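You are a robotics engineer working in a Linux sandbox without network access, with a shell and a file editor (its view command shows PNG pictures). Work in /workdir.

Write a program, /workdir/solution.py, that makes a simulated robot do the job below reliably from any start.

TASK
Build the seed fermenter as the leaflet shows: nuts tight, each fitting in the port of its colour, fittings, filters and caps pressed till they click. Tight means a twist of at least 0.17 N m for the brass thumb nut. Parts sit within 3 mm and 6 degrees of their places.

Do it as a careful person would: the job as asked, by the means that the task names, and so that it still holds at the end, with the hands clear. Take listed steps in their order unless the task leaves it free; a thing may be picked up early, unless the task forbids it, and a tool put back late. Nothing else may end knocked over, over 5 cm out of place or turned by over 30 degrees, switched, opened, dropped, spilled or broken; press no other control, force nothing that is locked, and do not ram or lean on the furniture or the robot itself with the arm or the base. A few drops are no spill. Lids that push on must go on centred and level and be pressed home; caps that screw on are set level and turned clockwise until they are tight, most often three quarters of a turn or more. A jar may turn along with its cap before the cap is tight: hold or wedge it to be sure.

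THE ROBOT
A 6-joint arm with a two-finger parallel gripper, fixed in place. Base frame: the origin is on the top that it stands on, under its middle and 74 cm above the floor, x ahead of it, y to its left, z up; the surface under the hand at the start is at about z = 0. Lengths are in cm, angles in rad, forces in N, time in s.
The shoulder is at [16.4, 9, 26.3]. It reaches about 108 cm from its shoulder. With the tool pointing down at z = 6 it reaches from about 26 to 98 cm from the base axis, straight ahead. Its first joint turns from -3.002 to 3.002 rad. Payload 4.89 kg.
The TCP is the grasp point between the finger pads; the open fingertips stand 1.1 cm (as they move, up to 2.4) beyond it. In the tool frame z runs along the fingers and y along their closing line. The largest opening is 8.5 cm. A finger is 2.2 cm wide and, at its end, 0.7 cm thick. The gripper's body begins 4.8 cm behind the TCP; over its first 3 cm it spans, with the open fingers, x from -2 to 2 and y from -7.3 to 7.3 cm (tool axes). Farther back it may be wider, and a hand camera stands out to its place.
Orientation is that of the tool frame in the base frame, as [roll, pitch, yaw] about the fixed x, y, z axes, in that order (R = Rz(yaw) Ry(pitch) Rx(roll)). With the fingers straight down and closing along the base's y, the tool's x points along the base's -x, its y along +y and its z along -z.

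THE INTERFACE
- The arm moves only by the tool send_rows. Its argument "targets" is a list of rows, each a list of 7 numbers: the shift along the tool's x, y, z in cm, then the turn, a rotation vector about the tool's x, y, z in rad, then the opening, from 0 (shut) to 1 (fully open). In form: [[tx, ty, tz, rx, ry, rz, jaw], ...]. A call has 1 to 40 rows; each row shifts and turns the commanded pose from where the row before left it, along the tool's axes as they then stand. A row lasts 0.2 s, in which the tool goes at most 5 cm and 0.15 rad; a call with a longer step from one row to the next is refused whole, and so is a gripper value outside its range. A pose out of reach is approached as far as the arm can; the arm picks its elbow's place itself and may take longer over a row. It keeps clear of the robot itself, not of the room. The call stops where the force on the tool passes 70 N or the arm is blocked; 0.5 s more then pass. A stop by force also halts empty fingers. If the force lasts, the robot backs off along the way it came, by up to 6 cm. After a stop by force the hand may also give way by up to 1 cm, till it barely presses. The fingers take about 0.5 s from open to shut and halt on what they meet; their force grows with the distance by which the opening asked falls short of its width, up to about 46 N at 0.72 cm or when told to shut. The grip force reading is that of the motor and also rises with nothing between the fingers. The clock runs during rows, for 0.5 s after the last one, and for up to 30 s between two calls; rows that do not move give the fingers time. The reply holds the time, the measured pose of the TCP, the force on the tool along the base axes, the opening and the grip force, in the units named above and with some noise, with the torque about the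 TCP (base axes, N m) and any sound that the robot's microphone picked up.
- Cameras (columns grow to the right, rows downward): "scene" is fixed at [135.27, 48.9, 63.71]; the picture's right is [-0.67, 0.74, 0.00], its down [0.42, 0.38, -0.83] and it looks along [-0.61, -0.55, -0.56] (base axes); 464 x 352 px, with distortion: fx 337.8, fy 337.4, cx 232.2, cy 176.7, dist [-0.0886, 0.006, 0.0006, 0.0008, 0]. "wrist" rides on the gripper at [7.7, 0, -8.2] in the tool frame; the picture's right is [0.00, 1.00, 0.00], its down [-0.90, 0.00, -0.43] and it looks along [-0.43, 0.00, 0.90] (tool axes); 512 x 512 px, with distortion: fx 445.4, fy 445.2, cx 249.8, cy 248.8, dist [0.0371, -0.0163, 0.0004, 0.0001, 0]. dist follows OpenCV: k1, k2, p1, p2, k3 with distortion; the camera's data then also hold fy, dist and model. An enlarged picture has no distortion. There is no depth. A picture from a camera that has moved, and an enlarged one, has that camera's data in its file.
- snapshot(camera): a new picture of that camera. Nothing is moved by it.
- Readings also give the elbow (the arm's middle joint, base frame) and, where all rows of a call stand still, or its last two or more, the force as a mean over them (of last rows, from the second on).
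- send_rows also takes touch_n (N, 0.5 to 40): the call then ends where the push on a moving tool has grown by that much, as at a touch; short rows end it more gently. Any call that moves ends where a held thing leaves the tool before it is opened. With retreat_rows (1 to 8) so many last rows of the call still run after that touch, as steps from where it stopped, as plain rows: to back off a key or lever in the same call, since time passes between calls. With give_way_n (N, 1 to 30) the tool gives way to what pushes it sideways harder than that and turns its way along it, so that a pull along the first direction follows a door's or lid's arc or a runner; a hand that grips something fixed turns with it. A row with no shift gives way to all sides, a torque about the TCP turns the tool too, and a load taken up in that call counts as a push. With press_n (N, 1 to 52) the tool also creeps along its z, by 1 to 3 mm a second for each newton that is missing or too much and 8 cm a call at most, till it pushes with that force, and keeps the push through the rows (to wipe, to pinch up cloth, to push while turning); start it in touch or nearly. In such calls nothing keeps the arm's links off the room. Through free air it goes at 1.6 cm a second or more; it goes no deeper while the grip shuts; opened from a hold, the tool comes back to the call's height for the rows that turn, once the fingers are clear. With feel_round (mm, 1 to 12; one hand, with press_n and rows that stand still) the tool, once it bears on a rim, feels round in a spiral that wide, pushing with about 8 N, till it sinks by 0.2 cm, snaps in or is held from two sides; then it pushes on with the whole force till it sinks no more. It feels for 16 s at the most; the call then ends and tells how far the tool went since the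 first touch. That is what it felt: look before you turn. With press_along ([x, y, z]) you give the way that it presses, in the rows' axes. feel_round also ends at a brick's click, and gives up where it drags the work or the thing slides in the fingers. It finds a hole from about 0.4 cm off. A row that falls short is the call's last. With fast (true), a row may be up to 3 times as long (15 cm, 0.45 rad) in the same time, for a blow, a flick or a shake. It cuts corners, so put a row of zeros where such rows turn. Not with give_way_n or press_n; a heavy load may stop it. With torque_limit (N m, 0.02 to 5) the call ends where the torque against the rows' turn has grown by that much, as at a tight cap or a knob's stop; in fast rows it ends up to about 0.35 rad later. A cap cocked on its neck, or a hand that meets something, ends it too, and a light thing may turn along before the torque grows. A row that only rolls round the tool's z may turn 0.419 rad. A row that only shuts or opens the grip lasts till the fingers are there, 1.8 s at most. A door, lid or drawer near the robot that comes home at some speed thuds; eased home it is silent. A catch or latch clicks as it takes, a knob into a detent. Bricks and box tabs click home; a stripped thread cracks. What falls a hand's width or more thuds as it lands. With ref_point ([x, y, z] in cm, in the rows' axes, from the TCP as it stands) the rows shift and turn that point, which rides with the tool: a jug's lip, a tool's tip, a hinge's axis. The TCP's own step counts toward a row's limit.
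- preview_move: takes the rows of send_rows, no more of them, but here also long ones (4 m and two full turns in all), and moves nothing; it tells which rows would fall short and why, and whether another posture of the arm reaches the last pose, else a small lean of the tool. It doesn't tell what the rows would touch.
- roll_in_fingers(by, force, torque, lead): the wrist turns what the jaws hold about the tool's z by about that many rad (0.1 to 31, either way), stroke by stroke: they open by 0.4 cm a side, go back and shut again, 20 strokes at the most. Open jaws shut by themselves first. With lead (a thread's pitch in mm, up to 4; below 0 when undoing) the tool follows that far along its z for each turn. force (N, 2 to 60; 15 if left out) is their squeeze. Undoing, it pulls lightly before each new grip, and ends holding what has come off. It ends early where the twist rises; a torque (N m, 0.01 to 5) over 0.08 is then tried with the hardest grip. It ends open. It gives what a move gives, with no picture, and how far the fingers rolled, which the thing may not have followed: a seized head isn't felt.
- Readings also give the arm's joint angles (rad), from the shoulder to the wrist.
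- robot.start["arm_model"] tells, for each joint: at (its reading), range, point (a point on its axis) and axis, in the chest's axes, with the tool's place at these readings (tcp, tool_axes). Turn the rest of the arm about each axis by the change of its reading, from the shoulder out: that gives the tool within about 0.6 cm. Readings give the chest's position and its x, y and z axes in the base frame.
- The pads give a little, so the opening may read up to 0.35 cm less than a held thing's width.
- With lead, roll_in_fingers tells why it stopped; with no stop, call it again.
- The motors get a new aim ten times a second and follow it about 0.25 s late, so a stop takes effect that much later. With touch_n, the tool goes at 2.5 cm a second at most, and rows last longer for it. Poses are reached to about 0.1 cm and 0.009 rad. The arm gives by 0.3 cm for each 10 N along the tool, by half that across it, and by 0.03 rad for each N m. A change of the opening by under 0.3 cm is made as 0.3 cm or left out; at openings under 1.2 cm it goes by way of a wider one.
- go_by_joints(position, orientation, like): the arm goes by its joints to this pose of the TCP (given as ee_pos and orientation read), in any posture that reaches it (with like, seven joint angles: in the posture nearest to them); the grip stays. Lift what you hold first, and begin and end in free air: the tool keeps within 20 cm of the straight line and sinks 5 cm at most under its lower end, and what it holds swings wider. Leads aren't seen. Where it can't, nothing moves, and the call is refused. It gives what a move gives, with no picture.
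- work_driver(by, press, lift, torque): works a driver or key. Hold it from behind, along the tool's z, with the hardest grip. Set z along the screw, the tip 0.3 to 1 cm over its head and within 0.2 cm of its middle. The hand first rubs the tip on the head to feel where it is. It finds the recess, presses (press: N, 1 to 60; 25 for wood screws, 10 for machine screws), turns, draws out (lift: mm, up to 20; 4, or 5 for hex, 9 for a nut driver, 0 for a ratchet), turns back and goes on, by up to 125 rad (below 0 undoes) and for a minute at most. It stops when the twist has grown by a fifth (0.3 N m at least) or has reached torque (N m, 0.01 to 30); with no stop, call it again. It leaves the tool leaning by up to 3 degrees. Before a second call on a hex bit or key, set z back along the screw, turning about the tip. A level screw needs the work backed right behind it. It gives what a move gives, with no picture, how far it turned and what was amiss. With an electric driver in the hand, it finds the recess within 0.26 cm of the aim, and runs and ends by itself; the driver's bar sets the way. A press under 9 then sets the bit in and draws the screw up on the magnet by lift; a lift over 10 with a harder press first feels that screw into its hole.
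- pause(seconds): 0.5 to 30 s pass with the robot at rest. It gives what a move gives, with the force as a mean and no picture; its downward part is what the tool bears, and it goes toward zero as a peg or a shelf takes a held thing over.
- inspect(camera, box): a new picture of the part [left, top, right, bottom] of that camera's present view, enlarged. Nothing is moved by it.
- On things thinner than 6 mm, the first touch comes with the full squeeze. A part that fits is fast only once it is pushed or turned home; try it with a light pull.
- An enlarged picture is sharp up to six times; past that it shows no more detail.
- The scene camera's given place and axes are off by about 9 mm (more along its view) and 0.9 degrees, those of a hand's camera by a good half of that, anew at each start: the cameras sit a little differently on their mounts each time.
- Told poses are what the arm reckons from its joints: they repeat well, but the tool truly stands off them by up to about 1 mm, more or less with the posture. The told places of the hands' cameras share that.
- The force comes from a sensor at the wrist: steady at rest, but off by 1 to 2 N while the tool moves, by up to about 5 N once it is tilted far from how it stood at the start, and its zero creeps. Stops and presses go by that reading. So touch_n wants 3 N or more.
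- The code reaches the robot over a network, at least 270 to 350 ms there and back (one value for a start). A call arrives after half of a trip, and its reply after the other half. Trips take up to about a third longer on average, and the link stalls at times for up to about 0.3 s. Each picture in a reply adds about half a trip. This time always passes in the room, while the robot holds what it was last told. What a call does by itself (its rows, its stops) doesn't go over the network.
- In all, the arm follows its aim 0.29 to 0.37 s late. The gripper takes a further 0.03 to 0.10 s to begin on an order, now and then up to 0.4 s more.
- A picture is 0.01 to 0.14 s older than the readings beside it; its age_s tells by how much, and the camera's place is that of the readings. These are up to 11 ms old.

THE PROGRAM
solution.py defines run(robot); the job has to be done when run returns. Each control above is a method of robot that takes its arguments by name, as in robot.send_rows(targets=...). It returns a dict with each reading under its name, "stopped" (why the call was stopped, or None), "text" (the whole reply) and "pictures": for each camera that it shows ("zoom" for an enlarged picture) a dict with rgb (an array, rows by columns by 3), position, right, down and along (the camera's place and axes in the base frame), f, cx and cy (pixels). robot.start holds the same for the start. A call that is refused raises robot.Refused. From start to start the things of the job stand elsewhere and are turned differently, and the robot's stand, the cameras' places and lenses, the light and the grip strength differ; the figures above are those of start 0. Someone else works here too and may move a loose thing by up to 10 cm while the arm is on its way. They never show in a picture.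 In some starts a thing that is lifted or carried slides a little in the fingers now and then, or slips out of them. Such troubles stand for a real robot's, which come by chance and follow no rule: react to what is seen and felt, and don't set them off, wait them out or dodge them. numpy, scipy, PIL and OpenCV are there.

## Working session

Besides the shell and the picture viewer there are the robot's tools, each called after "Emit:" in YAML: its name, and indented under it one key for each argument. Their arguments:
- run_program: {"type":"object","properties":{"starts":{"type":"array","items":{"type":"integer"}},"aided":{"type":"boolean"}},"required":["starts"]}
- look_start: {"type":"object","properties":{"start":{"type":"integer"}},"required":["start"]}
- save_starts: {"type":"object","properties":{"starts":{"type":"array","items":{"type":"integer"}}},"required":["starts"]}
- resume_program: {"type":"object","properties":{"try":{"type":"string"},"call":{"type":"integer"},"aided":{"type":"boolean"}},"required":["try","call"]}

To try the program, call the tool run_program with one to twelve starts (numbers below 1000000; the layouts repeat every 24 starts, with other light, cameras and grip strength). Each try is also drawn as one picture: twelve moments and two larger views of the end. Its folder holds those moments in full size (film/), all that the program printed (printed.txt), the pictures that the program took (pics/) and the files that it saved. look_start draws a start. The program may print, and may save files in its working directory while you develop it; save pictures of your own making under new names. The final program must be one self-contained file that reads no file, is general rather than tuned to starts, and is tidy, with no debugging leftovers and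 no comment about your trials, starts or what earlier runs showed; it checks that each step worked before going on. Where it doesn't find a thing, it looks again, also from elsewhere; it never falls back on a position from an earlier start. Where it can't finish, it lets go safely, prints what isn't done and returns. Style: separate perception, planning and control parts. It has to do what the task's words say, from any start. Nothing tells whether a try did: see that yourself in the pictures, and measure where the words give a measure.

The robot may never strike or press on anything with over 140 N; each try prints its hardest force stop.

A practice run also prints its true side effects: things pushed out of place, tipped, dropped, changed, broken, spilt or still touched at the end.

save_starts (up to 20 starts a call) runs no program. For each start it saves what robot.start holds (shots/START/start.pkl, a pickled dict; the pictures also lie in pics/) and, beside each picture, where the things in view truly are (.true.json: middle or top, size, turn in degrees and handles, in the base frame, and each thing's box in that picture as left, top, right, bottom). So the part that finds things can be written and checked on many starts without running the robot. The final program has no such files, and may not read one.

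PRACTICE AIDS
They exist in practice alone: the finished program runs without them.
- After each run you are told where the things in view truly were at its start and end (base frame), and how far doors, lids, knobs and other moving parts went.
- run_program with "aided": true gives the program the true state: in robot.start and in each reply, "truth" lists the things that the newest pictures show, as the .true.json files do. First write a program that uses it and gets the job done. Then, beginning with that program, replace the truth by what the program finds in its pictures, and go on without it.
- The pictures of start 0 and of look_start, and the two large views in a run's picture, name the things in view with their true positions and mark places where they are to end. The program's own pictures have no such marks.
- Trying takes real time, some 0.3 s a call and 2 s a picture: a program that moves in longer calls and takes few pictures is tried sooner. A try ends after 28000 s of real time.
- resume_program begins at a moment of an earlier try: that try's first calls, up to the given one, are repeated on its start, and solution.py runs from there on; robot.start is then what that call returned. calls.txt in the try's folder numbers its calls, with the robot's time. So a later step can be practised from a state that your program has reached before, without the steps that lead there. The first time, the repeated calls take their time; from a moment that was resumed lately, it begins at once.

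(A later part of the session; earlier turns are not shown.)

```bash
cd /workdir && cat src/p0_head.py src/p1_parts.py
```

```text
"""Builds the seed fermenter of the leaflet.

The program has five parts: what is known of the parts, perception (their edges are fitted to pictures
of the wrist camera), planning (reach and clearance), control (moves and touches) and the job itself.
Lengths are in cm, angles in rad, forces in N. A pose is a 4 x 4 matrix, in the base frame unless named otherwise.
"""
from dataclasses import dataclass
from functools import cached_property
from itertools import chain, product

import cv2
import numpy as np
from scipy.optimize import linear_sum_assignment
from scipy.spatial.transform import Rotation

UP = np.array([0.0, 0.0, 1.0])
inverse, norm = np.linalg.inv, np.linalg.norm


class Trouble(Exception):
    """A step did not work out."""


class Lost(Trouble):
    """A thing is nowhere to be found."""


class Missing(Trouble):
    """A thing is not where it was last seen."""

    def __init__(self, thing):
        super().__init__(f'the {thing.kind.name} is not where it was')
        self.thing = thing


def turn(vector):
    return cv2.Rodrigues(np.array(vector, float))[0]


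def turn_between(a, b):
    """Rotation vector, in the base axes, that takes pose a's axes to pose b's."""
    return Rotation.from_matrix(b[:3, :3] @ a[:3, :3].T).as_rotvec()


def frame(position=(0, 0, 0), axes=np.eye(3)):
    pose = np.eye(4)
    pose[:3, :3], pose[:3, 3] = axes, position
    return pose


def upright(position, yaw=0.0):
    return frame(position, turn(yaw * UP))


def moved(pose, shift=(0, 0, 0), spin=(0, 0, 0), pivot=None):
    """The pose turned about the pivot (its own origin if none is given), then shifted."""
    pivot = pose[:3, 3] if pivot is None else pivot
    axes = turn(spin)
    return frame(pivot + axes @ (pose[:3, 3] - pivot) + shift, axes @ pose[:3, :3])


def apply(pose, points):
    return np.asarray(points, float) @ pose[:3, :3].T + pose[:3, 3]


def unit(vector):
    return np.asarray(vector, float) / max(norm(vector), 1e-9)


def polar(radius, angle):
    return radius * np.cos(angle), radius * np.sin(angle)


def wrap(angle, period=2 * np.pi):
    return (angle + period / 2) % period - period / 2


def yaw_of(pose):
    return np.arctan2(pose[1, 0] - pose[0, 1], pose[0, 0] + pose[1, 1])


def levelled(pose):
    """Only the pose's place and turn on the bench."""
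    return upright(pose[:3, 3] * (1, 1, 0), yaw_of(pose))


def lean_of(pose):
    """Rotation vector that stands the pose's z axis upright."""
    return unit(np.cross(pose[:3, 2], UP)) * np.arccos(np.clip(pose[2, 2], -1, 1))


# ------------------------------------------------------------------------------------------------
# The parts
# ------------------------------------------------------------------------------------------------

class Shape:
    """Upright round bodies (x, y, outline of (radius, height)), drawn circles (x, y, z, radius) and straight edges.

    Screens are further bodies that hide what lies behind them but have no edges of their own.
    """

    def __init__(self, bodies, circles=(), lines=(), screens=()):
        self.bodies = [(x, y, np.array(outline, float)) for x, y, outline in bodies]
        self.drawn = len(circles)
        self.circles = list(circles) + [(x, y, z, r) for x, y, outline in self.bodies for r, z in outline]
        self.lines = [(np.array(a, float), np.array(b, float)) for a, b in lines]
        self.cones = np.array([(x, y, *a, *b) for x, y, outline in list(bodies) + list(screens)
                               for a, b in zip(outline, outline[1:]) if b[1] - a[1] > 0.03]).reshape(-1, 6)

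    def outline_edges(self, eye):
        """The straight sides of the bodies, as an eye at this place sees them."""
        for x, y, outline in self.bodies:
            far, toward = np.hypot(eye[0] - x, eye[1] - y), np.arctan2(eye[1] - y, eye[0] - x)
            for (r0, z0), (r1, z1) in zip(outline, outline[1:]):
                if z1 - z0 > 0.2:
                    cosine = (r0 + (r1 - r0) / (z1 - z0) * (eye[2] - z0)) / max(far, 1e-6)
                    for angle in toward + np.arccos(cosine) * np.array([1, -1]) if abs(cosine) < 0.98 else ():
                        yield np.r_[polar(r0, angle), z0] + [x, y, 0], np.r_[polar(r1, angle), z1] + [x, y, 0]

    def edges(self, eye, gap):
        """Points about gap apart, and their tangents, on the edges that an eye at this place can see."""
        points, tangents, lifts = [], [], []
        for index, (x, y, z, r) in enumerate(self.circles):
            a = np.linspace(0, 2 * np.pi, int(np.clip(2 * np.pi * r / gap, 14, 100)), endpoint=False)
            points.append(np.c_[x + r * np.cos(a), y + r * np.sin(a), z + 0 * a])
            tangents.append(np.c_[-np.sin(a), np.cos(a), 0 * a])
            lifts.append(np.full(len(a), 0.12 * (index < self.drawn)))
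        for a, b in self.lines + list(self.outline_edges(eye)):
            count = int(np.clip(norm(b - a) / gap, 1, 40))
            points.append(a + np.outer((np.arange(count) + 0.5) / count, b - a))
            tangents.append(np.tile(unit(b - a), (count, 1)))
            lifts.append(np.zeros(count))
        points, tangents = np.vstack(points), np.vstack(tangents)
        seen = ~self.hides(points + np.outer(np.concatenate(lifts), UP), eye, -0.012)
        return points[seen], tangents[seen]

    def hides(self, points, eye, margin):
        """Which of the points lie behind the shape, grown by the margin, for an eye at this place."""
        x, y, r0, z0, r1, z1 = self.cones.T[:, :, None]
        rx, ry, rz = (eye - points).T
        rz = np.where(abs(rz) < 1e-6, 1e-6, rz)
        dx, dy, z = points[:, 0] - x, points[:, 1] - y, points[:, 2]
        a, b = (z0 - margin - z) / rz, (z1 + margin - z) / rz
        first, last = np.maximum(np.minimum(a, b), 0), np.minimum(np.maximum(a, b), 1)
        nearest = np.clip(-(dx * rx + dy * ry) / np.maximum(rx * rx + ry * ry, 1e-9), first, last)
        inside = np.zeros(dx.shape, bool)
        for t in (nearest, first, last):
            radius = r0 + (r1 - r0) * np.clip((z + t * rz - z0) / (z1 - z0), 0, 1) + margin
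            inside |= np.hypot(dx + t * rx, dy + t * ry) < radius
        return (inside & (first < last)).any(0)


def lathe(outline, circles=(), lines=()):
    """A shape that is round about its z axis; circles are given as (radius, height)."""
    return Shape([(0, 0, outline)], [(0, 0, z, r) for r, z in circles], lines)


def blades(count, *edges):
    return [(turn(angle * UP) @ a, turn(angle * UP) @ b)
            for angle in np.arange(count) * 2 * np.pi / count for a, b in edges]


@dataclass(frozen=True, eq=False)
class Kind:
    """What is known of a part. Heights are in its own frame: from its foot, or from a fitting's shoulder."""
    name: str
    shape: Shape
    colour: str
    patch: tuple             # inner radius, outer radius and height of a face of that colour
    signs: tuple             # circles (radius, height) by which it is spotted from above
    bulk: tuple              # rings (x, y, inner radius, outer radius, bottom, top) that it fills
    width: float = 0.0       # between the fingers
    grip: float = 0.0        # height down to which the fingertips may reach
    wall: float = 0.0        # distance of the grasp from its axis
    rest: float = 0.0        # height of its frame above the bench before it is fitted
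    period: float = 0.0      # turn after which it looks the same; 0 if it is round
    whole: Shape = None      # its shape in the hand, where more of it shows there

    @cached_property
    def bottom(self):
        return min(ring[4] for ring in self.bulk)

    @cached_property
    def top(self):
        return max(ring[5] for ring in self.bulk)

    @cached_property
    def radius(self):
        return max(np.hypot(ring[0], ring[1]) + ring[3] for ring in self.bulk)


def stack(*steps):
    """Bulk of solid cylinders (radius, bottom, top) on the axis."""
    return tuple((0, 0, 0, *step) for step in steps)


STUDS = [polar(6.6, angle) for angle in np.radians([90, 205, 335])]
PORTS = [polar(3.5, angle) for angle in np.radians(np.arange(0, 360, 60))]
COLLAR, SPINDLE_TOP, RIM, POST_TOP, STUD_TOP = 3.9, 11.5, 12.1, 12.7, 15.0
NUT_SEAT, THREAD_PITCH = 14.0, 0.1
PLATE_THICKNESS, BOSS_TOP = 1.2, 3.4
RACK_TOP, RACK_PITCH = 9.15, 4.4

SPINDLE = lathe([(0.3, COLLAR), (0.3, SPINDLE_TOP - 0.11), (0.19, SPINDLE_TOP)])
STUD_OUTLINE = [(0.3, POST_TOP), (0.3, STUD_TOP - 0.1), (0.2, STUD_TOP)]

VESSEL = Kind(
    'vessel',
    Shape([(0, 0, [(8.0, 0.1), (8.0, 2.43), (7.72, 2.75)]), SPINDLE.bodies[0]]
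          + [(x, y, [(0.5, 2.75), (0.5, POST_TOP)] + STUD_OUTLINE) for x, y in STUDS],
          [(0, 0, RIM, 5.08), (0, 0, 3.37, 4.81), (0, 0, COLLAR, 0.77)]),
    'white', (5.8, 7.6, 2.75), ((8.0, 2.4), (4.81, 3.4)),
    stack((8.0, 0, 3.4), (0.3, 0, SPINDLE_TOP)) + ((0, 0, 4.8, 5.1, 0, RIM),)
    + tuple((x, y, 0, r, 0, top) for x, y in STUDS for r, top in ((0.5, POST_TOP), (0.3, STUD_TOP))),
    period=2 * np.pi)

TURBINE = Kind(
    'turbine',
    lathe([(0.75, 0.03), (0.75, 1.14), (1.49, 1.14), (1.49, 1.26), (0.75, 1.26), (0.75, 2.37)], [(0.333, 2.3)],
          blades(6, *[((0.95, y, 1.64), (2.1, y, 1.64)) for y in (-0.075, 0.075)])),
    'steel', (0.8, 1.4, 1.26), ((0.75, 2.4), (0.35, 2.3), (1.49, 1.26)), stack((0.75, 0, 2.4), (2.1, 0.7, 1.66)),
    width=1.5, grip=1.8, period=np.pi / 3)

SLEEVE = Kind(
    'sleeve', lathe([(0.75, 0.05), (0.75, 1.98)], [(0.333, 1.9)]),
    'white', (0.45, 0.7, 2.0), ((0.75, 2.0), (0.35, 1.9)), stack((0.75, 0, 2.0)), width=1.5, grip=1.1)

IMPELLER = Kind(
    'impeller',
    lathe([(0.75, 0.05), (0.75, 2.38)], [(0.333, 2.3)],
          blades(3, ((0.8, 0.62, 1.64), (2.2, 0.62, 1.64)), ((0.8, -0.61, 0.77), (2.2, -0.61, 0.77)),
                 ((2.2, -0.61, 0.77), (2.2, 0.62, 1.64)))),
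    'teal', (0.4, 0.75, 2.4), ((0.75, 2.4), (0.35, 2.3)), stack((0.75, 0, 2.4), (2.3, 0.7, 1.7)),
    width=1.5, grip=1.82, period=2 * np.pi / 3)

SPINDLE_CAP = Kind(
    'spindle cap', lathe([(0.75, 0.05), (0.75, 1.3), (0.63, 1.41)]),
    'purple', (0, 0.65, 1.4), ((0.75, 1.3),), stack((0.75, 0, 1.4)), width=1.5, grip=0.3)

SEAL = Kind(
    'seal ring',
    Shape([], [(0, 0, 0.68, 5.35), (0, 0, 1.1, 5.35), (0, 0, 1.1, 4.3), (0, 0, 0.0, 4.3)],
          screens=[(*polar(4.825, angle), [(0.5, 0.7), (0.5, 1.05)]) for angle in np.radians(np.arange(0, 360, 8))]),
    'red', (4.4, 5.2, 1.15), ((5.35, 1.0), (4.3, 1.1)), ((0, 0, 4.3, 5.35, 0, 1.2),),
    width=1.05, grip=0.25, wall=4.825)

PLATE = Kind(
    'head plate',
    Shape([(0, 0, [(1.1, PLATE_THICKNESS), (1.1, BOSS_TOP - 0.03)])],
          [(x, y, PLATE_THICKNESS, r) for x, y in PORTS for r in (1.197, 0.77)]
          + [(x, y, PLATE_THICKNESS - 0.08, 0.367) for x, y in STUDS],
          screens=[(0, 0, [(5.8, 0), (5.8, 1.0)])]
          + [(k * x, k * y, [(r, 0), (r, 1.0)]) for x, y in STUDS for k, r in ((0.6, 3.1), (0.85, 1.95), (1, 1.25))]),
    'beige', (1.2, 5.6, PLATE_THICKNESS), ((5.75, PLATE_THICKNESS), (1.1, BOSS_TOP)),
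    stack((5.8, 0, PLATE_THICKNESS), (1.1, 0, BOSS_TOP))
    + tuple((k * x, k * y, 0, r, 0, PLATE_THICKNESS) for x, y in STUDS for k, r in ((0.7, 2.7), (1, 1.25))),
    width=2.2, grip=1.6, period=2 * np.pi)

NUT = Kind(
    'thumb nut', lathe([(0.8, 0.03), (0.8, 0.6), (1.195, 0.6), (1.195, 1.55)], [(0.356, 1.63)]),
    'brass', (0.45, 1.1, 1.65), ((1.2, 1.55), (0.36, 1.63)), stack((1.2, 0, 1.7)), width=2.4, grip=0.5)


def fitting(name, colour, shaft, head, stem=None):
    """A fitting with a coloured head of this height on a shaft, and a stem (radius, height) on top."""
    outline = [(0.847, 0.03), (0.847, head - 0.1)]
    bulk = ((0.6, shaft[0][1] if shaft else -1.2, 0), (0.85, 0, head))
    if stem:
        outline += [(stem[0], head), (stem[0], head + stem[1] - 0.08)]
        bulk += ((stem[0], head, head + stem[1]),)
    return Kind(name, lathe(outline), colour, (0.55, 0.8, head), ((0.85, head - 0.1),), stack(*bulk), width=1.7,
                grip=max(head - 1.9, 0.6), rest=RACK_TOP, whole=lathe(shaft + [(0.6, -1.2), (0.6, 0)] + outline))


BUNG = fitting('blanking bung', 'black', [], 2.4)
ACIDITY_PROBE = fitting('acidity probe', 'red', [(0.3, -8.1), (0.57, -7.2), (0.57, -1.25)], 3.0, (0.5, 0.93))
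OXYGEN_PROBE = fitting('oxygen probe', 'blue', [(0.57, -8.1), (0.57, -1.25)], 3.0, (0.5, 0.93))
SENSOR = fitting('temperature sensor', 'yellow', [(0.25, -7.9), (0.25, -1.25)], 2.6, (0.5, 0.93))
SPARGER = fitting('air sparger', 'green', [(0.45, -8.3), (0.45, -6.9), (0.3, -6.8), (0.3, -1.25)], 4.0, (0.3, 1.03))
SAMPLE_PIPE = fitting('sample pipe', 'orange', [(0.3, -8.3), (0.3, -1.25)], 3.0, (0.3, 1.03))
PORT_FITTINGS = (BUNG, ACIDITY_PROBE, OXYGEN_PROBE, SENSOR, SPARGER, SAMPLE_PIPE)

FINNED = ([(0.8, 0.03)]
          + [(r, 0.5 + 0.5 * fin + dz) for fin in range(8) for r, dz in ((0.8, 0), (1.09, 0), (1.09, 0.16), (0.8, 0.16))]
          + [(0.8, 4.5), (0.3, 4.6), (0.3, 5.5)])
CONDENSER = Kind(
    'condenser', lathe(FINNED), 'steel', (0.35, 1.0, 4.4), ((1.09, 4.15), (0.8, 4.5), (0.3, 5.5)),
    stack((0.5, -1.2, 0), (1.1, 0, 4.6), (0.3, 4.6, 5.6)), width=2.2, grip=2.0, rest=RACK_TOP,
    whole=lathe([(0.5, -1.2), (0.5, 0)] + FINNED))


def air_filter(name, colour, neck, radius, face):
    shape = lathe([(neck, 0.03), (neck, 1.18), (radius, 1.18), (radius, 1.9), (0.28, 2.06), (0.28, 2.9)],
                  [(face, 2.06), (0.42, 2.06)])
    return Kind(name, shape, colour, (face, radius, 2.0), ((radius, 1.9),),
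                stack((neck, 0, 1.1), (radius, 1.0, 2.1), (0.3, 2.1, 3.0)), width=2 * radius, grip=0.8)


INLET_FILTER = air_filter('inlet filter', 'green', 0.655, 1.3, 1.0)
EXHAUST_FILTER = air_filter('exhaust filter', 'white', 0.7, 1.7, 1.375)
SAMPLE_CAP = Kind(
    'sample cap', lathe([(0.7, 0.05), (0.7, 1.47), (0.55, 1.61)]),
    'orange', (0, 0.6, 1.6), ((0.7, 1.45),), stack((0.7, 0, 1.6)), width=1.4, grip=0.4)

RACK = Kind(
    'rack', Shape([], screens=[(x, 0, [(1.4, RACK_TOP - 1), (1.4, RACK_TOP - 0.05)]) for x in np.arange(-14, 15, 2.0)]),
    'black', (0, 0, 0), (),
    tuple((x, 0, 0, r, 0, top) for x in np.arange(-14, 15, 2.0) for r, top in ((2.4, RACK_TOP), (4.0, 1.0))))

ALL_PARTS = (VESSEL, PLATE, SEAL, IMPELLER, SPINDLE_CAP, *PORT_FITTINGS[1:], CONDENSER, BUNG,
             INLET_FILTER, SAMPLE_CAP, NUT, NUT, NUT, EXHAUST_FILTER, SLEEVE, TURBINE)


@dataclass(eq=False)
class Thing:
    """One part in the room. Its pose is None while its place is not known."""
    kind: Kind
    pose: np.ndarray = None
    mounted: bool = False

    @property
    def middle(self):
        return apply(self.pose, (0, 0, (max(self.kind.bottom, 0) + self.kind.top) / 2))

    @property
    def highest(self):
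        return max(apply(self.pose, [(0, 0, self.kind.bottom), (0, 0, self.kind.top)])[:, 2])

    def gaps(self, balls):
        """The gap between the thing and each of these balls (x, y, z, radius); for far ones, a lower bound."""
        kind = self.kind
        local = (balls[:, :3] - self.pose[:3, 3]) @ self.pose[:3, :3]
        gaps = norm(local, axis=1) - np.hypot(kind.radius, max(kind.top, -kind.bottom))
        near = gaps - balls[:, 3] < 4
        if near.any():
            x, y, inner, outer, bottom, top = np.array(kind.bulk).T[:, :, None]
            px, py, pz = local[near].T
            far = np.hypot(px - x, py - y)
            across, along = np.maximum(inner - far, far - outer), np.maximum(bottom - pz, pz - top)
            gaps[near] = (np.hypot(np.maximum(across, 0), np.maximum(along, 0))
                          + np.minimum(np.maximum(across, along), 0)).min(0)
        return gaps - balls[:, 3]


@dataclass
class Seat:
    """Where a part belongs: a pose in its holder's frame, and how far above that the two first meet."""
    holder: Thing
    local: np.ndarray
    entry: float

    @property
    def pose(self):
        return self.holder.pose @ self.local

    def height(self, pose):
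        return (inverse(self.pose) @ pose)[2, 3]
```

```bash
cd /workdir && cat src/p2_vision.py
```

```text
# ------------------------------------------------------------------------------------------------
# Perception
# ------------------------------------------------------------------------------------------------

CAMERA_PITCH = np.radians(25.5)
MOUNT = frame((7.69, 0, -8.16), turn((0, -CAMERA_PITCH, 0)) @ turn(np.pi / 2 * UP))
HUES = {'red': (3, 9, 0.45), 'orange': (21, 8, 0.45), 'beige': (34, 14, 0.15), 'brass': (42, 12, 0.3),
        'yellow': (47, 10, 0.5), 'green': (132, 25, 0.3), 'teal': (184, 20, 0.25), 'blue': (221, 16, 0.5),
        'purple': (268, 25, 0.25)}


def fingertip(opening):
    """How far the fingertips stand beyond the TCP at this opening."""
    return np.sqrt(5.75 ** 2 - (opening / 2 - 0.57) ** 2) - 3.3


def ramp(value, low, high):
    return np.clip((value - low) / (high - low), 0, 1)


def tint(rgb, colour):
    """For each pixel, given as a multiple of the bench's colour, how much it looks like this colour, from 0 to 1."""
    hue, saturation, value = cv2.split(cv2.cvtColor(rgb.astype(np.float32), cv2.COLOR_RGB2HSV))
    if colour == 'white':
        return ramp(saturation, 0.25, 0.15) * ramp(value, 0.95, 1.2)
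    if colour == 'steel':
        return ramp(saturation, 0.3, 0.18) * ramp(value, 0.3, 0.5)
    if colour == 'black':
        return ramp(value, 0.75, 0.45) * ramp(saturation * value, 0.14, 0.07)
    centre, spread, least = HUES[colour]
    return np.exp(-(wrap(hue - centre, 360) / spread) ** 4) * ramp(saturation, least - 0.08, least + 0.08)


def likeness(rgb, bench, colour):
    """The tint in a light that shows the bench as given. An overexposed channel may be brighter than it reads."""
    return np.maximum(tint(rgb / bench, colour), tint(np.where(rgb > 250, (330, 285, 285), rgb) / bench, colour))


def sample(image, at):
    at = at.astype(np.float32)
    return cv2.remap(image, at[..., 0], at[..., 1], cv2.INTER_LINEAR, borderMode=cv2.BORDER_CONSTANT)


def edge_tensor(rgb, blur):
    """Edge power and its two parts by direction (cos 2a, sin 2a), and the power that mere grain reaches."""
    image = cv2.GaussianBlur(22 * np.sqrt(rgb.astype(np.float32) + 8), (0, 0), blur)
    gx, gy = cv2.Sobel(image, -1, 1, 0, scale=0.125), cv2.Sobel(image, -1, 0, 1, scale=0.125)
    xx, yy, xy = (gx * gx).mean(2), (gy * gy).mean(2), (gx * gy).mean(2)
    grain = max(9 * float(np.percentile((xx + yy)[::3, ::3], 40)), (1.2 / blur) ** 2)
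    return np.dstack([xx + yy, xx - yy, 2 * xy]), grain


class View:
    """An undistorted picture of the wrist camera, with the tool's pose and opening when it was taken."""

    def __init__(self, picture, opening):
        self.rgb, self.opening = picture['rgb'], opening
        self.focal, self.centre = picture['f'], np.array([picture['cx'], picture['cy']])
        self.size = np.array(self.rgb.shape[1::-1])
        axes = Rotation.from_matrix(np.array([picture['right'], picture['down'], picture['along']]).T)
        self.tool = frame(picture['position'], axes.as_matrix()) @ inverse(MOUNT)
        self.tensors = {}

    def pixels(self, in_camera):
        return in_camera[..., :2] / np.maximum(in_camera[..., 2:], 0.1) * self.focal + self.centre

    def tensor(self, blur):
        if blur not in self.tensors:
            self.tensors[blur] = edge_tensor(self.rgb, blur)
        return self.tensors[blur]

    def behind_fingers(self, in_tool, eye):
        """Which points, in the tool frame, the fingers hide from an eye at this place."""
        ray = in_tool - eye
        ray = np.where(abs(ray) < 1e-6, 1e-6, ray)
        half, tip = self.opening / 2, fingertip(self.opening)
        hidden = np.zeros(in_tool.shape[:-1], bool)
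        for side in (1, -1):
            for x, outer, end in ((1.18, 1.2, tip + 0.08), (2.0, 3.2, tip - 3.4)):
                a = (np.array([-x, side * (half - 0.03), -8]) - eye) / ray
                b = (np.array([x, side * (half + outer), end]) - eye) / ray
                hidden |= np.minimum(a, b).max(-1) < np.minimum(np.maximum(a, b).min(-1), 1)
        return hidden


class Sight:
    """A shape's edges in one view.

    place(x) gives the shape's pose in the camera's frame for the unknowns x; veil tells which points, in
    that frame, something else hides.
    """

    def __init__(self, view, shape, place, veil):
        self.view, self.shape, self.place, self.veil = view, shape, place, veil
        self.at = self.normal = self.double = self.scale = self.slope = None

    def linearise(self, x):
        """Projects the edges, and notes how they move with the unknowns. False if too few are in view."""
        pose, view = self.place(x), self.view
        eye = inverse(pose)[:3, 3]
        points, tangents = self.shape.edges(eye, 7 * norm(eye) / view.focal)
        seen = apply(pose, points)
        at = view.pixels(seen)
        keep = (at > 3).all(1) & (at < view.size - 4).all(1) & (seen[:, 2] > 1) & ~self.veil(seen)
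        points, self.at, self.scale = points[keep], at[keep], view.focal / seen[keep, 2]
        along = view.pixels(apply(pose, points + 0.01 * tangents[keep])) - self.at
        self.normal = along[:, ::-1] * [1, -1] / np.maximum(norm(along, axis=1), 1e-9)[:, None]
        self.double = np.c_[self.normal[:, 0] ** 2 - self.normal[:, 1] ** 2, 2 * self.normal.prod(1)]
        self.slope = np.stack([(view.pixels(apply(self.place(x + step), points)) - self.at) / 1e-4
                               for step in 1e-4 * np.eye(len(x))], 2)
        return len(points) >= 10

    def pace(self):
        """How far each edge point moves across its edge, in cm, for a unit of each unknown."""
        return np.einsum('ni,nik->nk', self.normal, self.slope) / self.scale[:, None]

    def agreement(self, steps, width):
        """For each trial step of the unknowns, how well edges of the right direction lie within this width."""
        tensor, grain = self.view.tensor(1.2)
        field = tensor[..., 1:] / (tensor[..., :1] + grain)
        field = cv2.GaussianBlur(field, (0, 0), max(width * np.median(self.scale), 0.5))
        few = slice(None, None, len(self.at) * len(steps) // 500000 + 1)
        return np.concatenate([
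            (sample(field, self.at[few] + np.einsum('nik,mk->mni', self.slope[few], part)) * self.double[few])
            .sum(2).mean(1) for part in np.array_split(steps, len(steps) // 2000 + 1)])

    def offsets(self, width):
        """From each edge point to the picture's best edge within about this width: its distance and its worth."""
        reach = max(2.5 * width * np.median(self.scale), 3)
        tensor, grain = self.view.tensor(1.2 if reach < 16 else 2.4)
        steps = np.linspace(-reach, reach, int(np.clip(3 * reach, 15, 61)))
        across = sample(tensor, self.at[:, None] + steps[None, :, None] * self.normal[:, None])
        strength = np.sqrt(np.maximum((across[..., 1:] * self.double[:, None]).sum(2), 0))
        left, mid, right = strength[:, :-2], strength[:, 1:-1], strength[:, 2:]
        worth = np.where((mid >= left) & (mid > right), mid ** 2 / (across[:, 1:-1, 0] + grain), 0)
        best = np.argmax(worth * np.sqrt(mid) * np.exp(-0.5 * (2.5 * steps[1:-1] / reach) ** 2), 1)
        pick = np.arange(len(best)), best
        curve = np.minimum(left[pick] - 2 * mid[pick] + right[pick], -1e-6)
        pixels = steps[1:-1][best] + np.clip(0.5 * (left[pick] - right[pick]) / curve, -0.5, 0.5) * (steps[1] - steps[0])
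        return pixels / self.scale, ramp(worth[pick], 0.25, 0.75)


def search(sight, x, spans):
    """The best of ever finer grids of the unknowns round x; spans gives the half range of each."""
    x, spans = np.array(x, float), np.array(spans, float)
    count = 12 if np.count_nonzero(spans) < 4 else 6
    for _ in range(4):
        if not sight.linearise(x):
            break
        pace = np.maximum(np.sqrt((sight.pace() ** 2).mean(0)), 1e-6)
        width = max((spans * pace).max() / count, 0.02)
        axes = [np.linspace(-span, span, 2 * int(np.ceil(span * p / width)) + 1) for span, p in zip(spans, pace)]
        steps = np.stack(np.meshgrid(*axes), -1).reshape(-1, len(x))
        x += steps[np.argmax(sight.agreement(steps, 0.7 * width))]
        if width < 0.035:
            break
        spans = np.minimum(spans, 2.5 * width / pace)
    return x


def refine(sights, x, spread, widths=(0.06, 0.04, 0.025, 0.015)):
    """Robust least squares on the edges' offsets, with the unknowns expected within spread of zero.

    Returns the unknowns and the share of the edges that the pictures confirm.
    """
    x, prior, quality = np.array(x, float), np.diag(1 / np.square(spread)), 0.0
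    for width in widths:
        usable = [sight for sight in sights if sight.linearise(x)]
        if not usable:
            return x, 0.0
        pace = np.vstack([sight.pace() for sight in usable])
        gap, worth = np.hstack([sight.offsets(width) for sight in usable])
        limit = np.maximum(width, 1 / np.concatenate([sight.scale for sight in usable]))
        step = np.zeros(len(x))
        for _ in range(4):
            weight = worth / (1 + ((gap - pace @ step) / limit) ** 2) ** 2 / (3 * limit) ** 2
            step = np.linalg.solve(pace.T @ (pace * weight[:, None]) + prior, pace.T @ (weight * gap) - prior @ x)
        x += step
        quality = float(np.mean(worth * (abs(gap - pace @ step) < 1.3 * limit)))
    return x, quality


class Eye:
    """The wrist camera: takes views and fits the parts' shapes to them."""

    CELL = 0.1

    def __init__(self, lens, arm):
        self.arm = arm
        self.focal, self.centre, self.size = lens['f'], np.array([lens['cx'], lens['cy']]), len(lens['rgb'])
        self.mount = MOUNT.copy()
        self.bench = 0.0
        self.bench_colour = np.full(3, 150.0)

    def camera(self, view):
        return view.tool @ self.mount

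    def look(self, point=None, radius=None):
        """A view of this radius round the point, or of all that the camera sees."""
        box = [0, 0, self.size, self.size]
        if point is not None:
            x, y, depth = apply(inverse(self.arm.pose @ self.mount), point)
            depth = max(depth, 1.0)
            half = self.focal * radius / depth * (1 + (x * x + y * y) / depth ** 2)
            half = np.clip(half, self.size / 12, self.size / 2 - 1)
            centre = np.clip(self.centre + self.focal * np.array([x, y]) / depth, half, self.size - 1 - half)
            box = [int(v) for v in (*(centre - half), *(centre + half))]
        view = View(self.arm.call('inspect', camera='wrist', box=box)['pictures']['zoom'], self.arm.opening)
        self.arm.correct(view.tool)
        return view

    def sees(self, view, point, radius):
        """Whether all within this radius of the point is in the view, clear of the fingers."""
        points = apply(inverse(self.camera(view)), point + radius * np.array([(1, 0, 0), (-1, 0, 0), (0, 1, 0), (0, -1, 0)]))
        at = view.pixels(points)
        return (at > 0).all() and (at < view.size).all() and not self.veil(view, ())(points).any()

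    def note_bench(self, view):
        """Learns in what colour the light shows the bench, which fills most of this view."""
        pixels = view.rgb[::4, ::4].reshape(-1, 3).astype(float)
        grey = pixels[(np.ptp(pixels, axis=1) < 0.25 * pixels.max(1)) & (pixels.max(1) > 50)]
        self.bench_colour = np.median(grey if len(grey) > 100 else pixels, 0)

    def veil(self, view, others):
        """A test for points in the camera's frame: do the fingers or these other things hide them?"""
        frames = [(thing.kind, inverse(thing.pose) @ self.camera(view)) for thing in others if thing.pose is not None]

        def hidden(points):
            result = view.behind_fingers(apply(self.mount, points), self.mount[:3, 3])
            for kind, into in frames:
                result |= kind.shape.hides(apply(into, points), into[:3, 3], 0.03)
            return result
        return hidden

    def fit(self, shape, pose, views, spread, spans=None, others=(), axes=np.eye(3), pivot=None):
        """Fits the shape, starting from this pose. Returns its pose and the share of its edges that was found.

        spread tells how far it may be off, spans how far to search: three shifts and three turns along these axes.
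        """
        free = np.flatnonzero(spread)

        def posed(x):
            change = np.zeros(6)
            change[free] = x
            return moved(pose, axes @ change[:3], axes @ change[3:], pivot)

        def sight(view):
            into = inverse(self.camera(view))
            return Sight(view, shape, lambda x: into @ posed(x), self.veil(view, others))

        sights = [sight(view) for view in views]
        x = np.zeros(len(free)) if spans is None else search(sights[0], np.zeros(len(free)), np.array(spans)[free])
        x, quality = refine(sights, x, np.array(spread)[free])
        return posed(x), quality

    def stood_up(self, pose, view, height):
        """The pose upright, moved along the line of sight to this height."""
        eye = self.camera(view)[:3, 3]
        return upright(eye + (pose[:3, 3] - eye) * (height - eye[2]) / (pose[2, 3] - eye[2]), yaw_of(pose))

    def orient(self, kind, pose, view, others):
        """The pose, turned about its axis as the view best shows it."""
        into = inverse(self.camera(view))
        sight = Sight(view, kind.shape, lambda x: into @ moved(pose, spin=x[0] * UP), self.veil(view, others))
        steps = np.linspace(-0.09, 0.09, 13)[:, None]
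        scores = [(score, yaw + step[0]) for yaw in np.arange(0, kind.period, 0.18) if sight.linearise(np.array([yaw]))
                  for score, step in zip(sight.agreement(steps, 0.08), steps)]
        return moved(pose, spin=max(scores, default=(0, 0))[1] * UP)

    def calibrate(self, sightings):
        """Finds how the camera truly sits on the hand, from (thing, views) seen from several sides."""
        def posed(index, x):
            change = x[6 + 4 * index:]
            return moved(sightings[index][0].pose, change[:3], change[3] * UP)

        def mounted(x):
            return self.mount @ frame(x[:3], turn(x[3:6]))

        def sight(index, view):
            return Sight(view, sightings[index][0].kind.shape,
                         lambda x: inverse(view.tool @ mounted(x)) @ posed(index, x), self.veil(view, ()))

        spread = np.array([0.5] * 3 + [0.015] * 3 + [1, 1, 0.5, 0.1] * len(sightings))
        rows, gaps = [], []
        for index, (thing, views) in enumerate(sightings):
            for view in views:
                pose, quality = self.fit(thing.kind.shape, thing.pose, [view], (2, 2, 1, 0.02, 0.02, 0.1),
                                         (1.5, 1.5, 0, 0, 0, 0.05))
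                found, model = inverse(self.camera(view)) @ pose, sight(index, view)
                if quality > 0.3:
                    marks = np.array([(x, y, z) for x, y, z, _ in thing.kind.shape.circles])

                    def spots(x, model=model, marks=marks, view=view):
                        return view.pixels(apply(model.place(x), marks)).ravel() / view.focal * 1000
                    start = spots(0 * spread)
                    rows.append(np.array([(spots(step) - start) / 1e-4 for step in 1e-4 * np.eye(len(spread))]).T)
                    gaps.append(view.pixels(apply(found, marks)).ravel() / view.focal * 1000 - start)
        if len(rows) < 4:
            raise Trouble('too few good views to calibrate the camera')
        pace = np.vstack(rows)
        x = np.linalg.solve(pace.T @ pace + np.diag(1 / spread ** 2), pace.T @ np.concatenate(gaps))
        x, quality = refine([sight(index, view) for index, (_, views) in enumerate(sightings) for view in views],
                            x, spread, (0.08, 0.05, 0.03, 0.02, 0.015))
        poses = [posed(index, x) for index in range(len(sightings))]
        self.mount = mounted(x)
        return poses, quality

    def colour_share(self, view, pose, patch, colour, others=()):
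        """How much of a ring-shaped patch (inner radius, outer radius, height) at this pose has the colour."""
        inner, outer, height = patch
        radii, angles = np.meshgrid(np.linspace(inner, outer, 7)[1:-1], np.linspace(0, 6.2, 32))
        points = apply(inverse(self.camera(view)) @ pose, np.c_[(*polar(radii.ravel(), angles.ravel()),
                                                                 np.full(radii.size, height))])
        at = view.pixels(points)
        seen = (at > 0).all(1) & (at < view.size - 1).all(1) & ~self.veil(view, others)(points)
        if seen.sum() < 10:
            return 0.0
        pixels = sample(view.rgb, at[None, seen])
        glare = (pixels.max(2) > 245) & (colour != 'white')
        return float(np.average(likeness(pixels, self.bench_colour, colour), weights=np.where(glare, 0.05, 1)))

    def plan_view(self, view, grid, height):
        """The picture as if seen from straight above, true to scale at this height, and where it is valid."""
        points = apply(inverse(self.camera(view)), np.dstack([grid, np.full(grid.shape[:2], height)]))
        at = view.pixels(points)
        valid = (at > 1).all(2) & (at < view.size - 2).all(2) & (points[..., 2] > 1)
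        return sample(view.rgb, at), cv2.erode(valid.astype(np.float32), np.ones((5, 5)))

    def footprint(self, view):
        """A grid of the places (x, y) on the bench that the view covers."""
        camera = self.camera(view)
        corners = np.array([(0, 0), (1, 0), (0, 1), (1, 1)]) * view.size
        rays = np.c_[(corners - view.centre) / view.focal, np.ones(4)] @ camera[:3, :3].T
        ends = camera[:2, 3] + rays[:, :2] * ((camera[2, 3] - self.bench) / np.maximum(-rays[:, 2], 0.75))[:, None]
        low, high = np.minimum(ends.min(0), camera[:2, 3]), np.maximum(ends.max(0), camera[:2, 3])
        return np.dstack(np.meshgrid(np.arange(low[0], high[0], self.CELL), np.arange(low[1], high[1], self.CELL)))

    def spot(self, view, kind, foot, count=12):
        """The likeliest places in the view for a part of this kind that stands upright at this height."""
        grid = self.footprint(view)

        def disc(radius):
            steps = np.arange(-int(radius / self.CELL) - 3, int(radius / self.CELL) + 4) * self.CELL
            x, y = np.meshgrid(steps, steps)
            return np.hypot(x, y), np.arctan2(y, x)

        def spread_over(image, kernel):
            return cv2.filter2D(image, cv2.CV_32F, kernel.astype(np.float32), borderType=cv2.BORDER_CONSTANT)

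        edges = 0
        for radius, height in kind.signs:
            rgb, valid = self.plan_view(view, grid, foot + height)
            tensor, _ = edge_tensor(rgb, 0.7)
            field = tensor[..., 1:] / (tensor[..., :1] + 16) * valid[..., None]
            far, angle = disc(radius)
            ring = np.exp(-0.5 * ((far - radius) / (0.06 + 0.015 * radius)) ** 2)
            ring /= ring.sum() * len(kind.signs)
            edges += spread_over(field[..., 0], ring * np.cos(2 * angle))
            edges += spread_over(field[..., 1], ring * np.sin(2 * angle))
        inner, outer, height = kind.patch
        rgb, valid = self.plan_view(view, grid, foot + height)
        far, _ = disc(outer)
        face = (far >= inner) & (far <= outer)
        colour = spread_over(likeness(rgb, self.bench_colour, kind.colour) * valid, face / face.sum())
        score = (np.maximum(edges, 0) + 0.1) * colour
        peaks = np.argwhere((score >= cv2.dilate(score, np.ones((15, 15)))) & (score > 0.22))
        peaks = sorted(peaks, key=lambda peak: -score[tuple(peak)])[:count]
        return [np.r_[grid[row, column], foot] for row, column in peaks]
```

```bash
cd /workdir && cat src/p3_plan.py src/p4_control.py
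```

```text
# ------------------------------------------------------------------------------------------------
# Planning
# ------------------------------------------------------------------------------------------------

UPPER_ARM, FOREARM, SIDESTEP, WRIST, HAND = 42.5, 39.2, 13.4, 10.0, 24.2
DOWNWARD = np.diag([-1.0, 1.0, -1.0])
PLAY = 0.6
LEAST_ROOM = 0.15
APPROACH, HOVER = 5.0, 3.0
YAWS = np.radians(np.arange(0, 360, 5))
TILTS = np.radians([0, 5, -5, 10, -10, 15, -15, 20, 24, 28, 31, 34, 37, 40, 43, 46, 50])


def heading(yaw, tilt=0.0):
    """The axes of a tool that points down, turned by yaw and then tilted toward its camera's side."""
    return turn(yaw * UP) @ turn((0, tilt, 0)) @ DOWNWARD


def holding(kind, yaw, tilt, wall):
    """The tool's pose in a part's frame, holding it with this yaw and tilt, this far beside its axis."""
    axes = heading(yaw, tilt)
    tips = turn(yaw * UP) @ (-1.1 * np.sin(tilt), wall, kind.grip + 1.1 * abs(np.sin(tilt)))
    return frame(tips - fingertip(kind.width) * axes[:, 2], axes)


def beads(a, b, radius, count):
    """Balls (x, y, z, radius) in a row."""
    return np.c_[np.linspace(a, b, count), np.full(count, radius)]


def hand_balls(opening):
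    """Balls that fill the finger pads, and balls that fill the rest of the hand, in the tool frame."""
    half, tip = opening / 2, fingertip(opening)
    pads, rest = [], [beads((0, 0, -10.6), (0, 0, -HAND - 3), 4.6, 8), beads((8.2, 0, -9.2), (4, 0, -12.5), 3.2, 3)]
    for side in (1, -1):
        pads += [beads((x, side * (half + 0.38), tip - 0.36), (x, side * (half + 0.38), tip - 3.5), 0.42, 7)
                 for x in (-0.78, -0.26, 0.26, 0.78)]
        knuckle = 5.6 + 0.07 * opening
        for x in (-0.8, 0.8):
            links = [(x, side * (half + 0.7), tip - 3.2), (x, side * (half + 2.5), tip - 5.1), (x, side * knuckle, -6.6)]
            rest += [beads(links[0], links[1], 0.7, 4), beads(links[1], links[2], 0.8, 6),
                     beads(links[2], (x, side * 3, -8.6), 1.2, 3),
                     beads((1.5 * x, side * (half + 0.8), tip - 4.5), (1.5 * x, side * 1.3, -7.8), 0.8, 6)]
    return np.vstack(pads), np.vstack(rest)


def skin(kind):
    """Points, as balls of no size, all over a part."""
    return np.array([(x + outer * np.cos(angle), y + outer * np.sin(angle), z, 0)
                     for x, y, _, outer, bottom, top in kind.bulk
                     for z in np.linspace(bottom, top, int((top - bottom) / 1.5) + 2)
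                     for angle in np.linspace(0, 2 * np.pi, int(4 * outer) + 3, endpoint=False)])


def carried(pose, balls):
    return np.c_[apply(pose, balls[:, :3]), balls[:, 3]]


class Linkage:
    """The arm's kinematics, with its elbow up and its wrist as at the start."""

    def __init__(self, start):
        model = start['arm_model']
        self.base = np.add(start['chest position'], model['point'][0])
        self.limits = np.delete(model['range'], 2, 0) + [0.04, -0.04]
        self.limits[2, 0] = 0.14

    def chain(self, joints):
        """The tool's pose at these joint angles, and balls that fill the forearm and the wrist."""
        ahead, left = np.r_[polar(1, joints[0]), 0], np.r_[polar(1, joints[0] + np.pi / 2), 0]
        pitch = joints[1] + joints[2] - joints[3]
        upper, fore, up, out = (np.sin(angle) * ahead + np.cos(angle) * UP
                                for angle in (joints[1], joints[1] + joints[2], pitch, pitch + np.pi / 2))
        elbow = self.base + UPPER_ARM * upper
        wrist = elbow + FOREARM * fore
        corner = wrist + SIDESTEP * left
        z = np.cos(joints[4]) * left - np.sin(joints[4]) * up
        x = -np.cos(joints[5]) * out - np.sin(joints[5]) * np.cross(z, out)
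        balls = np.vstack([beads(elbow, wrist, 4.6, 20), beads(wrist - 2 * left, corner, 4.8, 7),
                           beads(corner - 2 * out, corner + WRIST * out, 4.8, 6),
                           beads(elbow, elbow + 14 * left, 7.0, 3)])
        return frame(corner + WRIST * out + HAND * z, np.c_[x, np.cross(z, x), z]), balls

    def solve(self, pose, strict=True):
        """The joint angles for this pose; None if it is out of reach, unless the nearest ones will do."""
        x, z = pose[:3, 0], pose[:3, 2]
        centre = pose[:3, 3] - HAND * z - self.base
        swing = np.arctan2(centre[1], centre[0]) - np.arcsin(min(SIDESTEP / np.hypot(*centre[:2]), 1))
        ahead, left = np.r_[polar(1, swing), 0], np.r_[polar(1, swing + np.pi / 2), 0]
        out = unit(np.cross(z, left))
        far, high = (centre - WRIST * out) @ ahead, (centre - WRIST * out)[2]
        bend = np.arccos(np.clip((far ** 2 + high ** 2 - UPPER_ARM ** 2 - FOREARM ** 2) / (2 * UPPER_ARM * FOREARM), -1, 1))
        lean = np.arctan2(far, high) - np.arctan2(FOREARM * np.sin(bend), UPPER_ARM + FOREARM * np.cos(bend))
        joints = np.array([swing, lean, bend, lean + bend - np.arctan2(-out[2], out @ ahead), np.arccos(z @ left),
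                           np.arctan2(-x @ np.cross(z, out), -x @ out)])
        within = (joints >= self.limits[:, 0]).all() and (joints <= self.limits[:, 1]).all()
        return joints if within or not strict else None


class Planner:
    """Chooses poses and paths that are in reach and clear of the things and of the furniture."""

    def __init__(self, linkage, things):
        self.linkage, self.things = linkage, things
        self.hands, self.skins = {}, {}

    def gap_to_things(self, balls, ignore=()):
        return min((thing.gaps(balls).min() for thing in self.things if thing.pose is not None and thing not in ignore),
                   default=np.inf)

    @staticmethod
    def gap_to_furniture(balls):
        """The bench lies under the work; the pegboard and the leaflet's sloping stand are to the right of it."""
        x, y, z, radius = balls.T
        leaflet = np.max([68 - x, 0.87 * (y + 19 + 0.55 * z), z - 30], 0)
        return (np.min([z, y + 43, leaflet], 0) - radius).min()

    def room(self, joints, opening, ignore=(), load=None):
        """The least gap between the arm, with its load (thing, pose in the tool frame), and all else."""
        opening = round(opening, 1)
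        if opening not in self.hands:
            self.hands[opening] = hand_balls(opening)
        pose, arm = self.linkage.chain(joints)
        pads, rest = (carried(pose, balls) for balls in self.hands[opening])
        balls = np.vstack([arm, rest])
        if load:
            thing, held = load
            if thing.kind not in self.skins:
                self.skins[thing.kind] = skin(thing.kind)
            balls, ignore = np.vstack([balls, carried(pose @ held, self.skins[thing.kind])]), (thing, *ignore)
        return min(self.gap_to_things(np.vstack([balls, pads]), ignore), self.gap_to_furniture(balls),
                   (pads[:, 2] - pads[:, 3]).min() + 0.6)

    def room_over(self, pose, heights, opening, ignore=()):
        """The least gap with the tool at these heights over the pose; negative where one is out of reach."""
        solutions = [self.linkage.solve(moved(pose, height * UP)) for height in heights]
        if any(joints is None for joints in solutions) or np.ptp([joints[5] for joints in solutions]) > 1:
            return -1.0
        return min(self.room(joints, opening, ignore) for joints in solutions)

    def rise(self, pose, height):
        """Joint angles on the way straight up to this height, with the tool drawn in toward the base if need be."""
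        inward = unit((self.linkage.base - pose[:3, 3]) * [1, 1, 0])
        own, way = self.linkage.solve(pose, strict=False), []
        climb = max(height - pose[2, 3], 0)
        for up in np.linspace(0, climb, int(np.ceil(climb / 4)) + 1)[1:]:
            for drawn in np.arange(0, 20, 1.0):
                joints = self.linkage.solve(moved(pose, up * UP + drawn * inward), strict=False)
                if joints[2] >= min(self.linkage.limits[2, 0], own[2]):
                    break
            way.append(np.r_[joints[:5], own[5]])
        return way

    def rows(self, first, last):
        """How many rows a move between these joint angles takes."""
        poses = [self.linkage.chain(joints)[0] for joints in np.linspace(first, last, 6)]
        paces = [max(norm((b - a)[:3, 3]) / 4.3, norm(turn_between(a, b)) / 0.14) for a, b in zip(poses, poses[1:])]
        return int(np.ceil(5 * max(paces) - 0.05))

    def route(self, start, goal, opening, load=None):
        """Poses that lead from the start to the goal, over the top of whatever is between them."""
        first, last = self.linkage.solve(start, strict=False), self.linkage.solve(goal)
        if last is None:
            raise Trouble('a pose is out of reach')
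        at_ends = min(self.room(first, opening, load=load), self.room(last, opening, load=load))
        lowest = min(start[2, 3], goal[2, 3])
        if norm((goal - start)[:2, 3]) > 14:
            tops = [thing.highest for thing in self.things if thing.pose is not None and not (load and thing is load[0])]
            hanging = apply(load[1], load[0].kind.bottom * UP)[2] if load else 0
            lowest = max(tops + [STUD_TOP]) + max(hanging, 2.4) + 2.5
        for wanted, height in product((1.5, 0.6, 0.1), lowest + np.arange(0, 24, 3)):
            corners = [first, *self.rise(start, height), *self.rise(goal, height)[::-1], last]
            path = [joints for a, b in zip(corners, corners[1:]) for joints in np.linspace(a, b, 2 * self.rows(a, b) + 1)[1:]]
            if all(self.room(joints, opening, load=load) >= min(wanted, at_ends - 0.15) for joints in path):
                return [self.linkage.chain(joints)[0] for joints in path[1:-1:2]] + [goal]
        raise Trouble('there is no clear way')

    def viewpoint(self, point, distance, yaw, slant, opening, load=None):
        """A clear pose from which the camera looks at the point, with about this yaw and slant from the vertical."""
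        for yaw_change in sorted(np.radians(np.arange(-180, 180, 20)), key=abs):
            for slant_change in (0, -0.2, -0.4, 0.2):
                axes = heading(yaw + yaw_change, CAMERA_PITCH - slant - slant_change)
                pose = frame(point - axes @ apply(MOUNT, (0, 0, distance)), axes)
                joints = self.linkage.solve(pose)
                if joints is not None and self.room(joints, opening, load=load) > 2:
                    return pose
        raise Trouble('there is no place to look from')

    def rate(self, pose, heights, opening, ignore):
        """The wrist's roll at this pose, and a cost that grows as room or reach run short there and at these heights."""
        joints = self.linkage.solve(pose)
        room = -1.0 if joints is None else self.room_over(pose, heights, opening, ignore)
        if room < LEAST_ROOM:
            return 0.0, np.inf
        return joints[5], 3 * max(1 - room, 0) + 4 * max(0.4 - joints[2], 0) + 3 * max(abs(joints[5]) - 2.8, 0)

    def stance(self, point, opening, ignore, roll):
        """The roomiest pose that points the tool straight down at the point; roll is the wrist's present one."""
        poses = [frame(point, heading(yaw)) for yaw in YAWS]
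        rolls, costs = np.array([self.rate(pose, (0, 2), opening, ignore) for pose in poses]).T
        if costs.min() == np.inf:
            raise Trouble('there is no room for the hand')
        return poses[np.argmin(costs + 0.3 * abs(rolls - roll))]

    def grasp(self, thing, goal, heights, roll):
        """Chooses how to hold a thing that stands upright and is to go to the goal.

        heights are those over the goal that the tool must pass; roll is the wrist's present one.
        Returns the tool's pose in the thing's frame and the turn that the thing gets at the goal, or None.
        """
        kind, opening = thing.kind, thing.kind.width + 2 * PLAY
        spins = YAWS[None, :] - YAWS[:, None]
        unfit = np.where(abs(wrap(spins, kind.period or YAWS[1])) < 0.01, 0, np.inf)
        lifts = (0, 2.5, max(APPROACH, 1.5 - kind.bottom))
        chosen, lowest = None, np.inf
        for tilt, wall in product(TILTS, {kind.wall, -kind.wall}):
            price = 1.5 * bool(tilt) + 6 * abs(tilt)
            if price >= lowest:
                continue
            grasps = [holding(kind, yaw, tilt, wall) for yaw in YAWS]
            rolls, costs = np.array([self.rate(thing.pose @ grasp, lifts, opening, (thing,)) for grasp in grasps]).T
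            if price + costs.min() < lowest:
                ends, more = np.array([self.rate(goal @ grasp, heights, opening, (thing,)) for grasp in grasps]).T
                total = price + (costs + 0.1 * abs(rolls - roll))[:, None] + more + 0.1 * abs(ends - rolls[:, None]) + unfit
                best = np.unravel_index(total.argmin(), total.shape)
                if total[best] < lowest:
                    chosen, lowest = (grasps[best[0]], spins[best]), total[best]
        return chosen


# ------------------------------------------------------------------------------------------------
# Control
# ------------------------------------------------------------------------------------------------

FULL_OPENING = 8.5
SIDE_GIVE = 0.015
WRIST_SWING = 2.95


class Arm:
    """Moves the tool, and keeps its pose in the frame in which the wrist camera's place is told."""

    def __init__(self, robot):
        self.robot = robot
        self.offset, self.idle_force = np.zeros(3), np.zeros(3)
        self.reply = self.pose = self.opening = None
        self.clicked = False
        self.note(robot.start)
        self.jaw = min(self.opening / FULL_OPENING, 1.0)
        self.offset = View(robot.start['pictures']['wrist'], self.opening).tool[:3, 3] - self.pose[:3, 3]
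        self.note(robot.start)

    @property
    def roll(self):
        return self.reply['joint angles'][-1]

    @property
    def push(self):
        """The force on the tool, less what it read when it last settled in free air."""
        return self.reply['force'] - self.idle_force

    def call(self, control, **arguments):
        """Calls one of the robot's controls, and listens for a click."""
        try:
            reply = getattr(self.robot, control)(**arguments)
        except self.robot.Refused as refusal:
            raise Trouble(f'the robot refused a call: {refusal}') from None
        self.clicked |= 'snap' in reply['text'].partition('heard:')[2]
        return reply

    def note(self, reply):
        """Takes over the readings of a move. Returns why it was stopped, or None."""
        self.reply, self.opening = reply, reply['opening']
        self.pose = frame(reply['ee_pos'] + self.offset, Rotation.from_euler('xyz', reply['orientation']).as_matrix())
        return reply.get('stopped')

    def correct(self, pose):
        """Takes over the finer reading of the pose that comes with a picture."""
        self.offset += 0.1 * (pose - self.pose)[:3, 3]
        self.pose = pose

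    def send(self, rows, **options):
        """Returns why the rows were stopped, or None."""
        for first in range(0, len(rows), 40):
            targets = [[*map(float, row), self.jaw] for row in rows[first:first + 40]]
            stopped = self.note(self.call('send_rows', targets=targets, **options))
            if stopped:
                return stopped
        return None

    def follow(self, poses, stride=4.5, **options):
        """Goes straight from one of the poses to the next, by rows of this length at most."""
        rows, here, last = [], self.pose, self.pose
        for pose in poses:
            shift, spin = (pose - last)[:3, 3], turn_between(last, pose)
            count = int(max(norm(shift) / stride, norm(spin) / 0.145)) + 1
            for share in np.arange(1, count + 1) / count:
                goal, axes = moved(last, share * shift, share * spin), here[:3, :3]
                step, twist = np.round((goal - here)[:3, 3] @ axes, 2), np.round(turn_between(here, goal) @ axes, 3)
                rows.append(np.r_[step, twist])
                here = here @ frame(step, turn(twist))
            last = pose
        return self.send(rows, **options)

    def shift(self, step, stride=4.5, **options):
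        return self.follow([moved(self.pose, step)], stride, **options)

    def settle(self, pose):
        """Comes down on the pose, which is in free air, from just above it."""
        self.follow([moved(pose, height * UP) for height in (0.8, 0.4, 0.2, 0)])
        self.idle_force = np.array(self.reply['force'])

    def grip(self, opening):
        self.jaw = float(np.clip(opening / FULL_OPENING, 0, 1))
        self.send(np.zeros((2, 6)))

    def feel_in(self):
        """Feels for the way into a hole under the load, and pushes lightly till it sinks no more."""
        self.send(np.zeros((2, 6)), press_n=8, feel_round=3, press_along=[float(v) for v in -self.pose[2, :3]])

    def press(self, most, depth=np.inf):
        """Presses down by steps, yielding sideways, till it clicks, is this deep or pushes this hard; then eases off."""
        start, sent = self.pose, np.zeros(3)
        for _ in range(int(most / 4) + 2):
            if self.clicked or self.push[2] > most or (start - self.pose)[2, 3] > depth:
                break
            step = SIDE_GIVE * self.push * (1, 1, 0) - 0.25 * UP
            if self.shift(step):
                return
            sent += step
        if self.push[2] > 3:
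            self.shift(0.85 * ((self.pose - start)[:3, 3] - sent))

    def twist(self, angle, advance=0.0, **options):
        """Advances along the tool's axis, then rolls the wrist by the angle."""
        count = int(abs(angle) / 0.41) + 1
        return self.send([(0, 0, advance, 0, 0, 0)] * bool(advance) + [(0, 0, 0, 0, 0, angle / count)] * count, **options)

    def tighten(self, torque):
        """Turns the nut between the fingers till the twist rises to the torque. Tells whether it did."""
        stopped = self.note(self.call('roll_in_fingers', by=6.0, force=15, torque=torque, lead=10 * THREAD_PITCH))
        self.jaw = self.opening / FULL_OPENING
        return 'rose to the torque' in (stopped or '')
```

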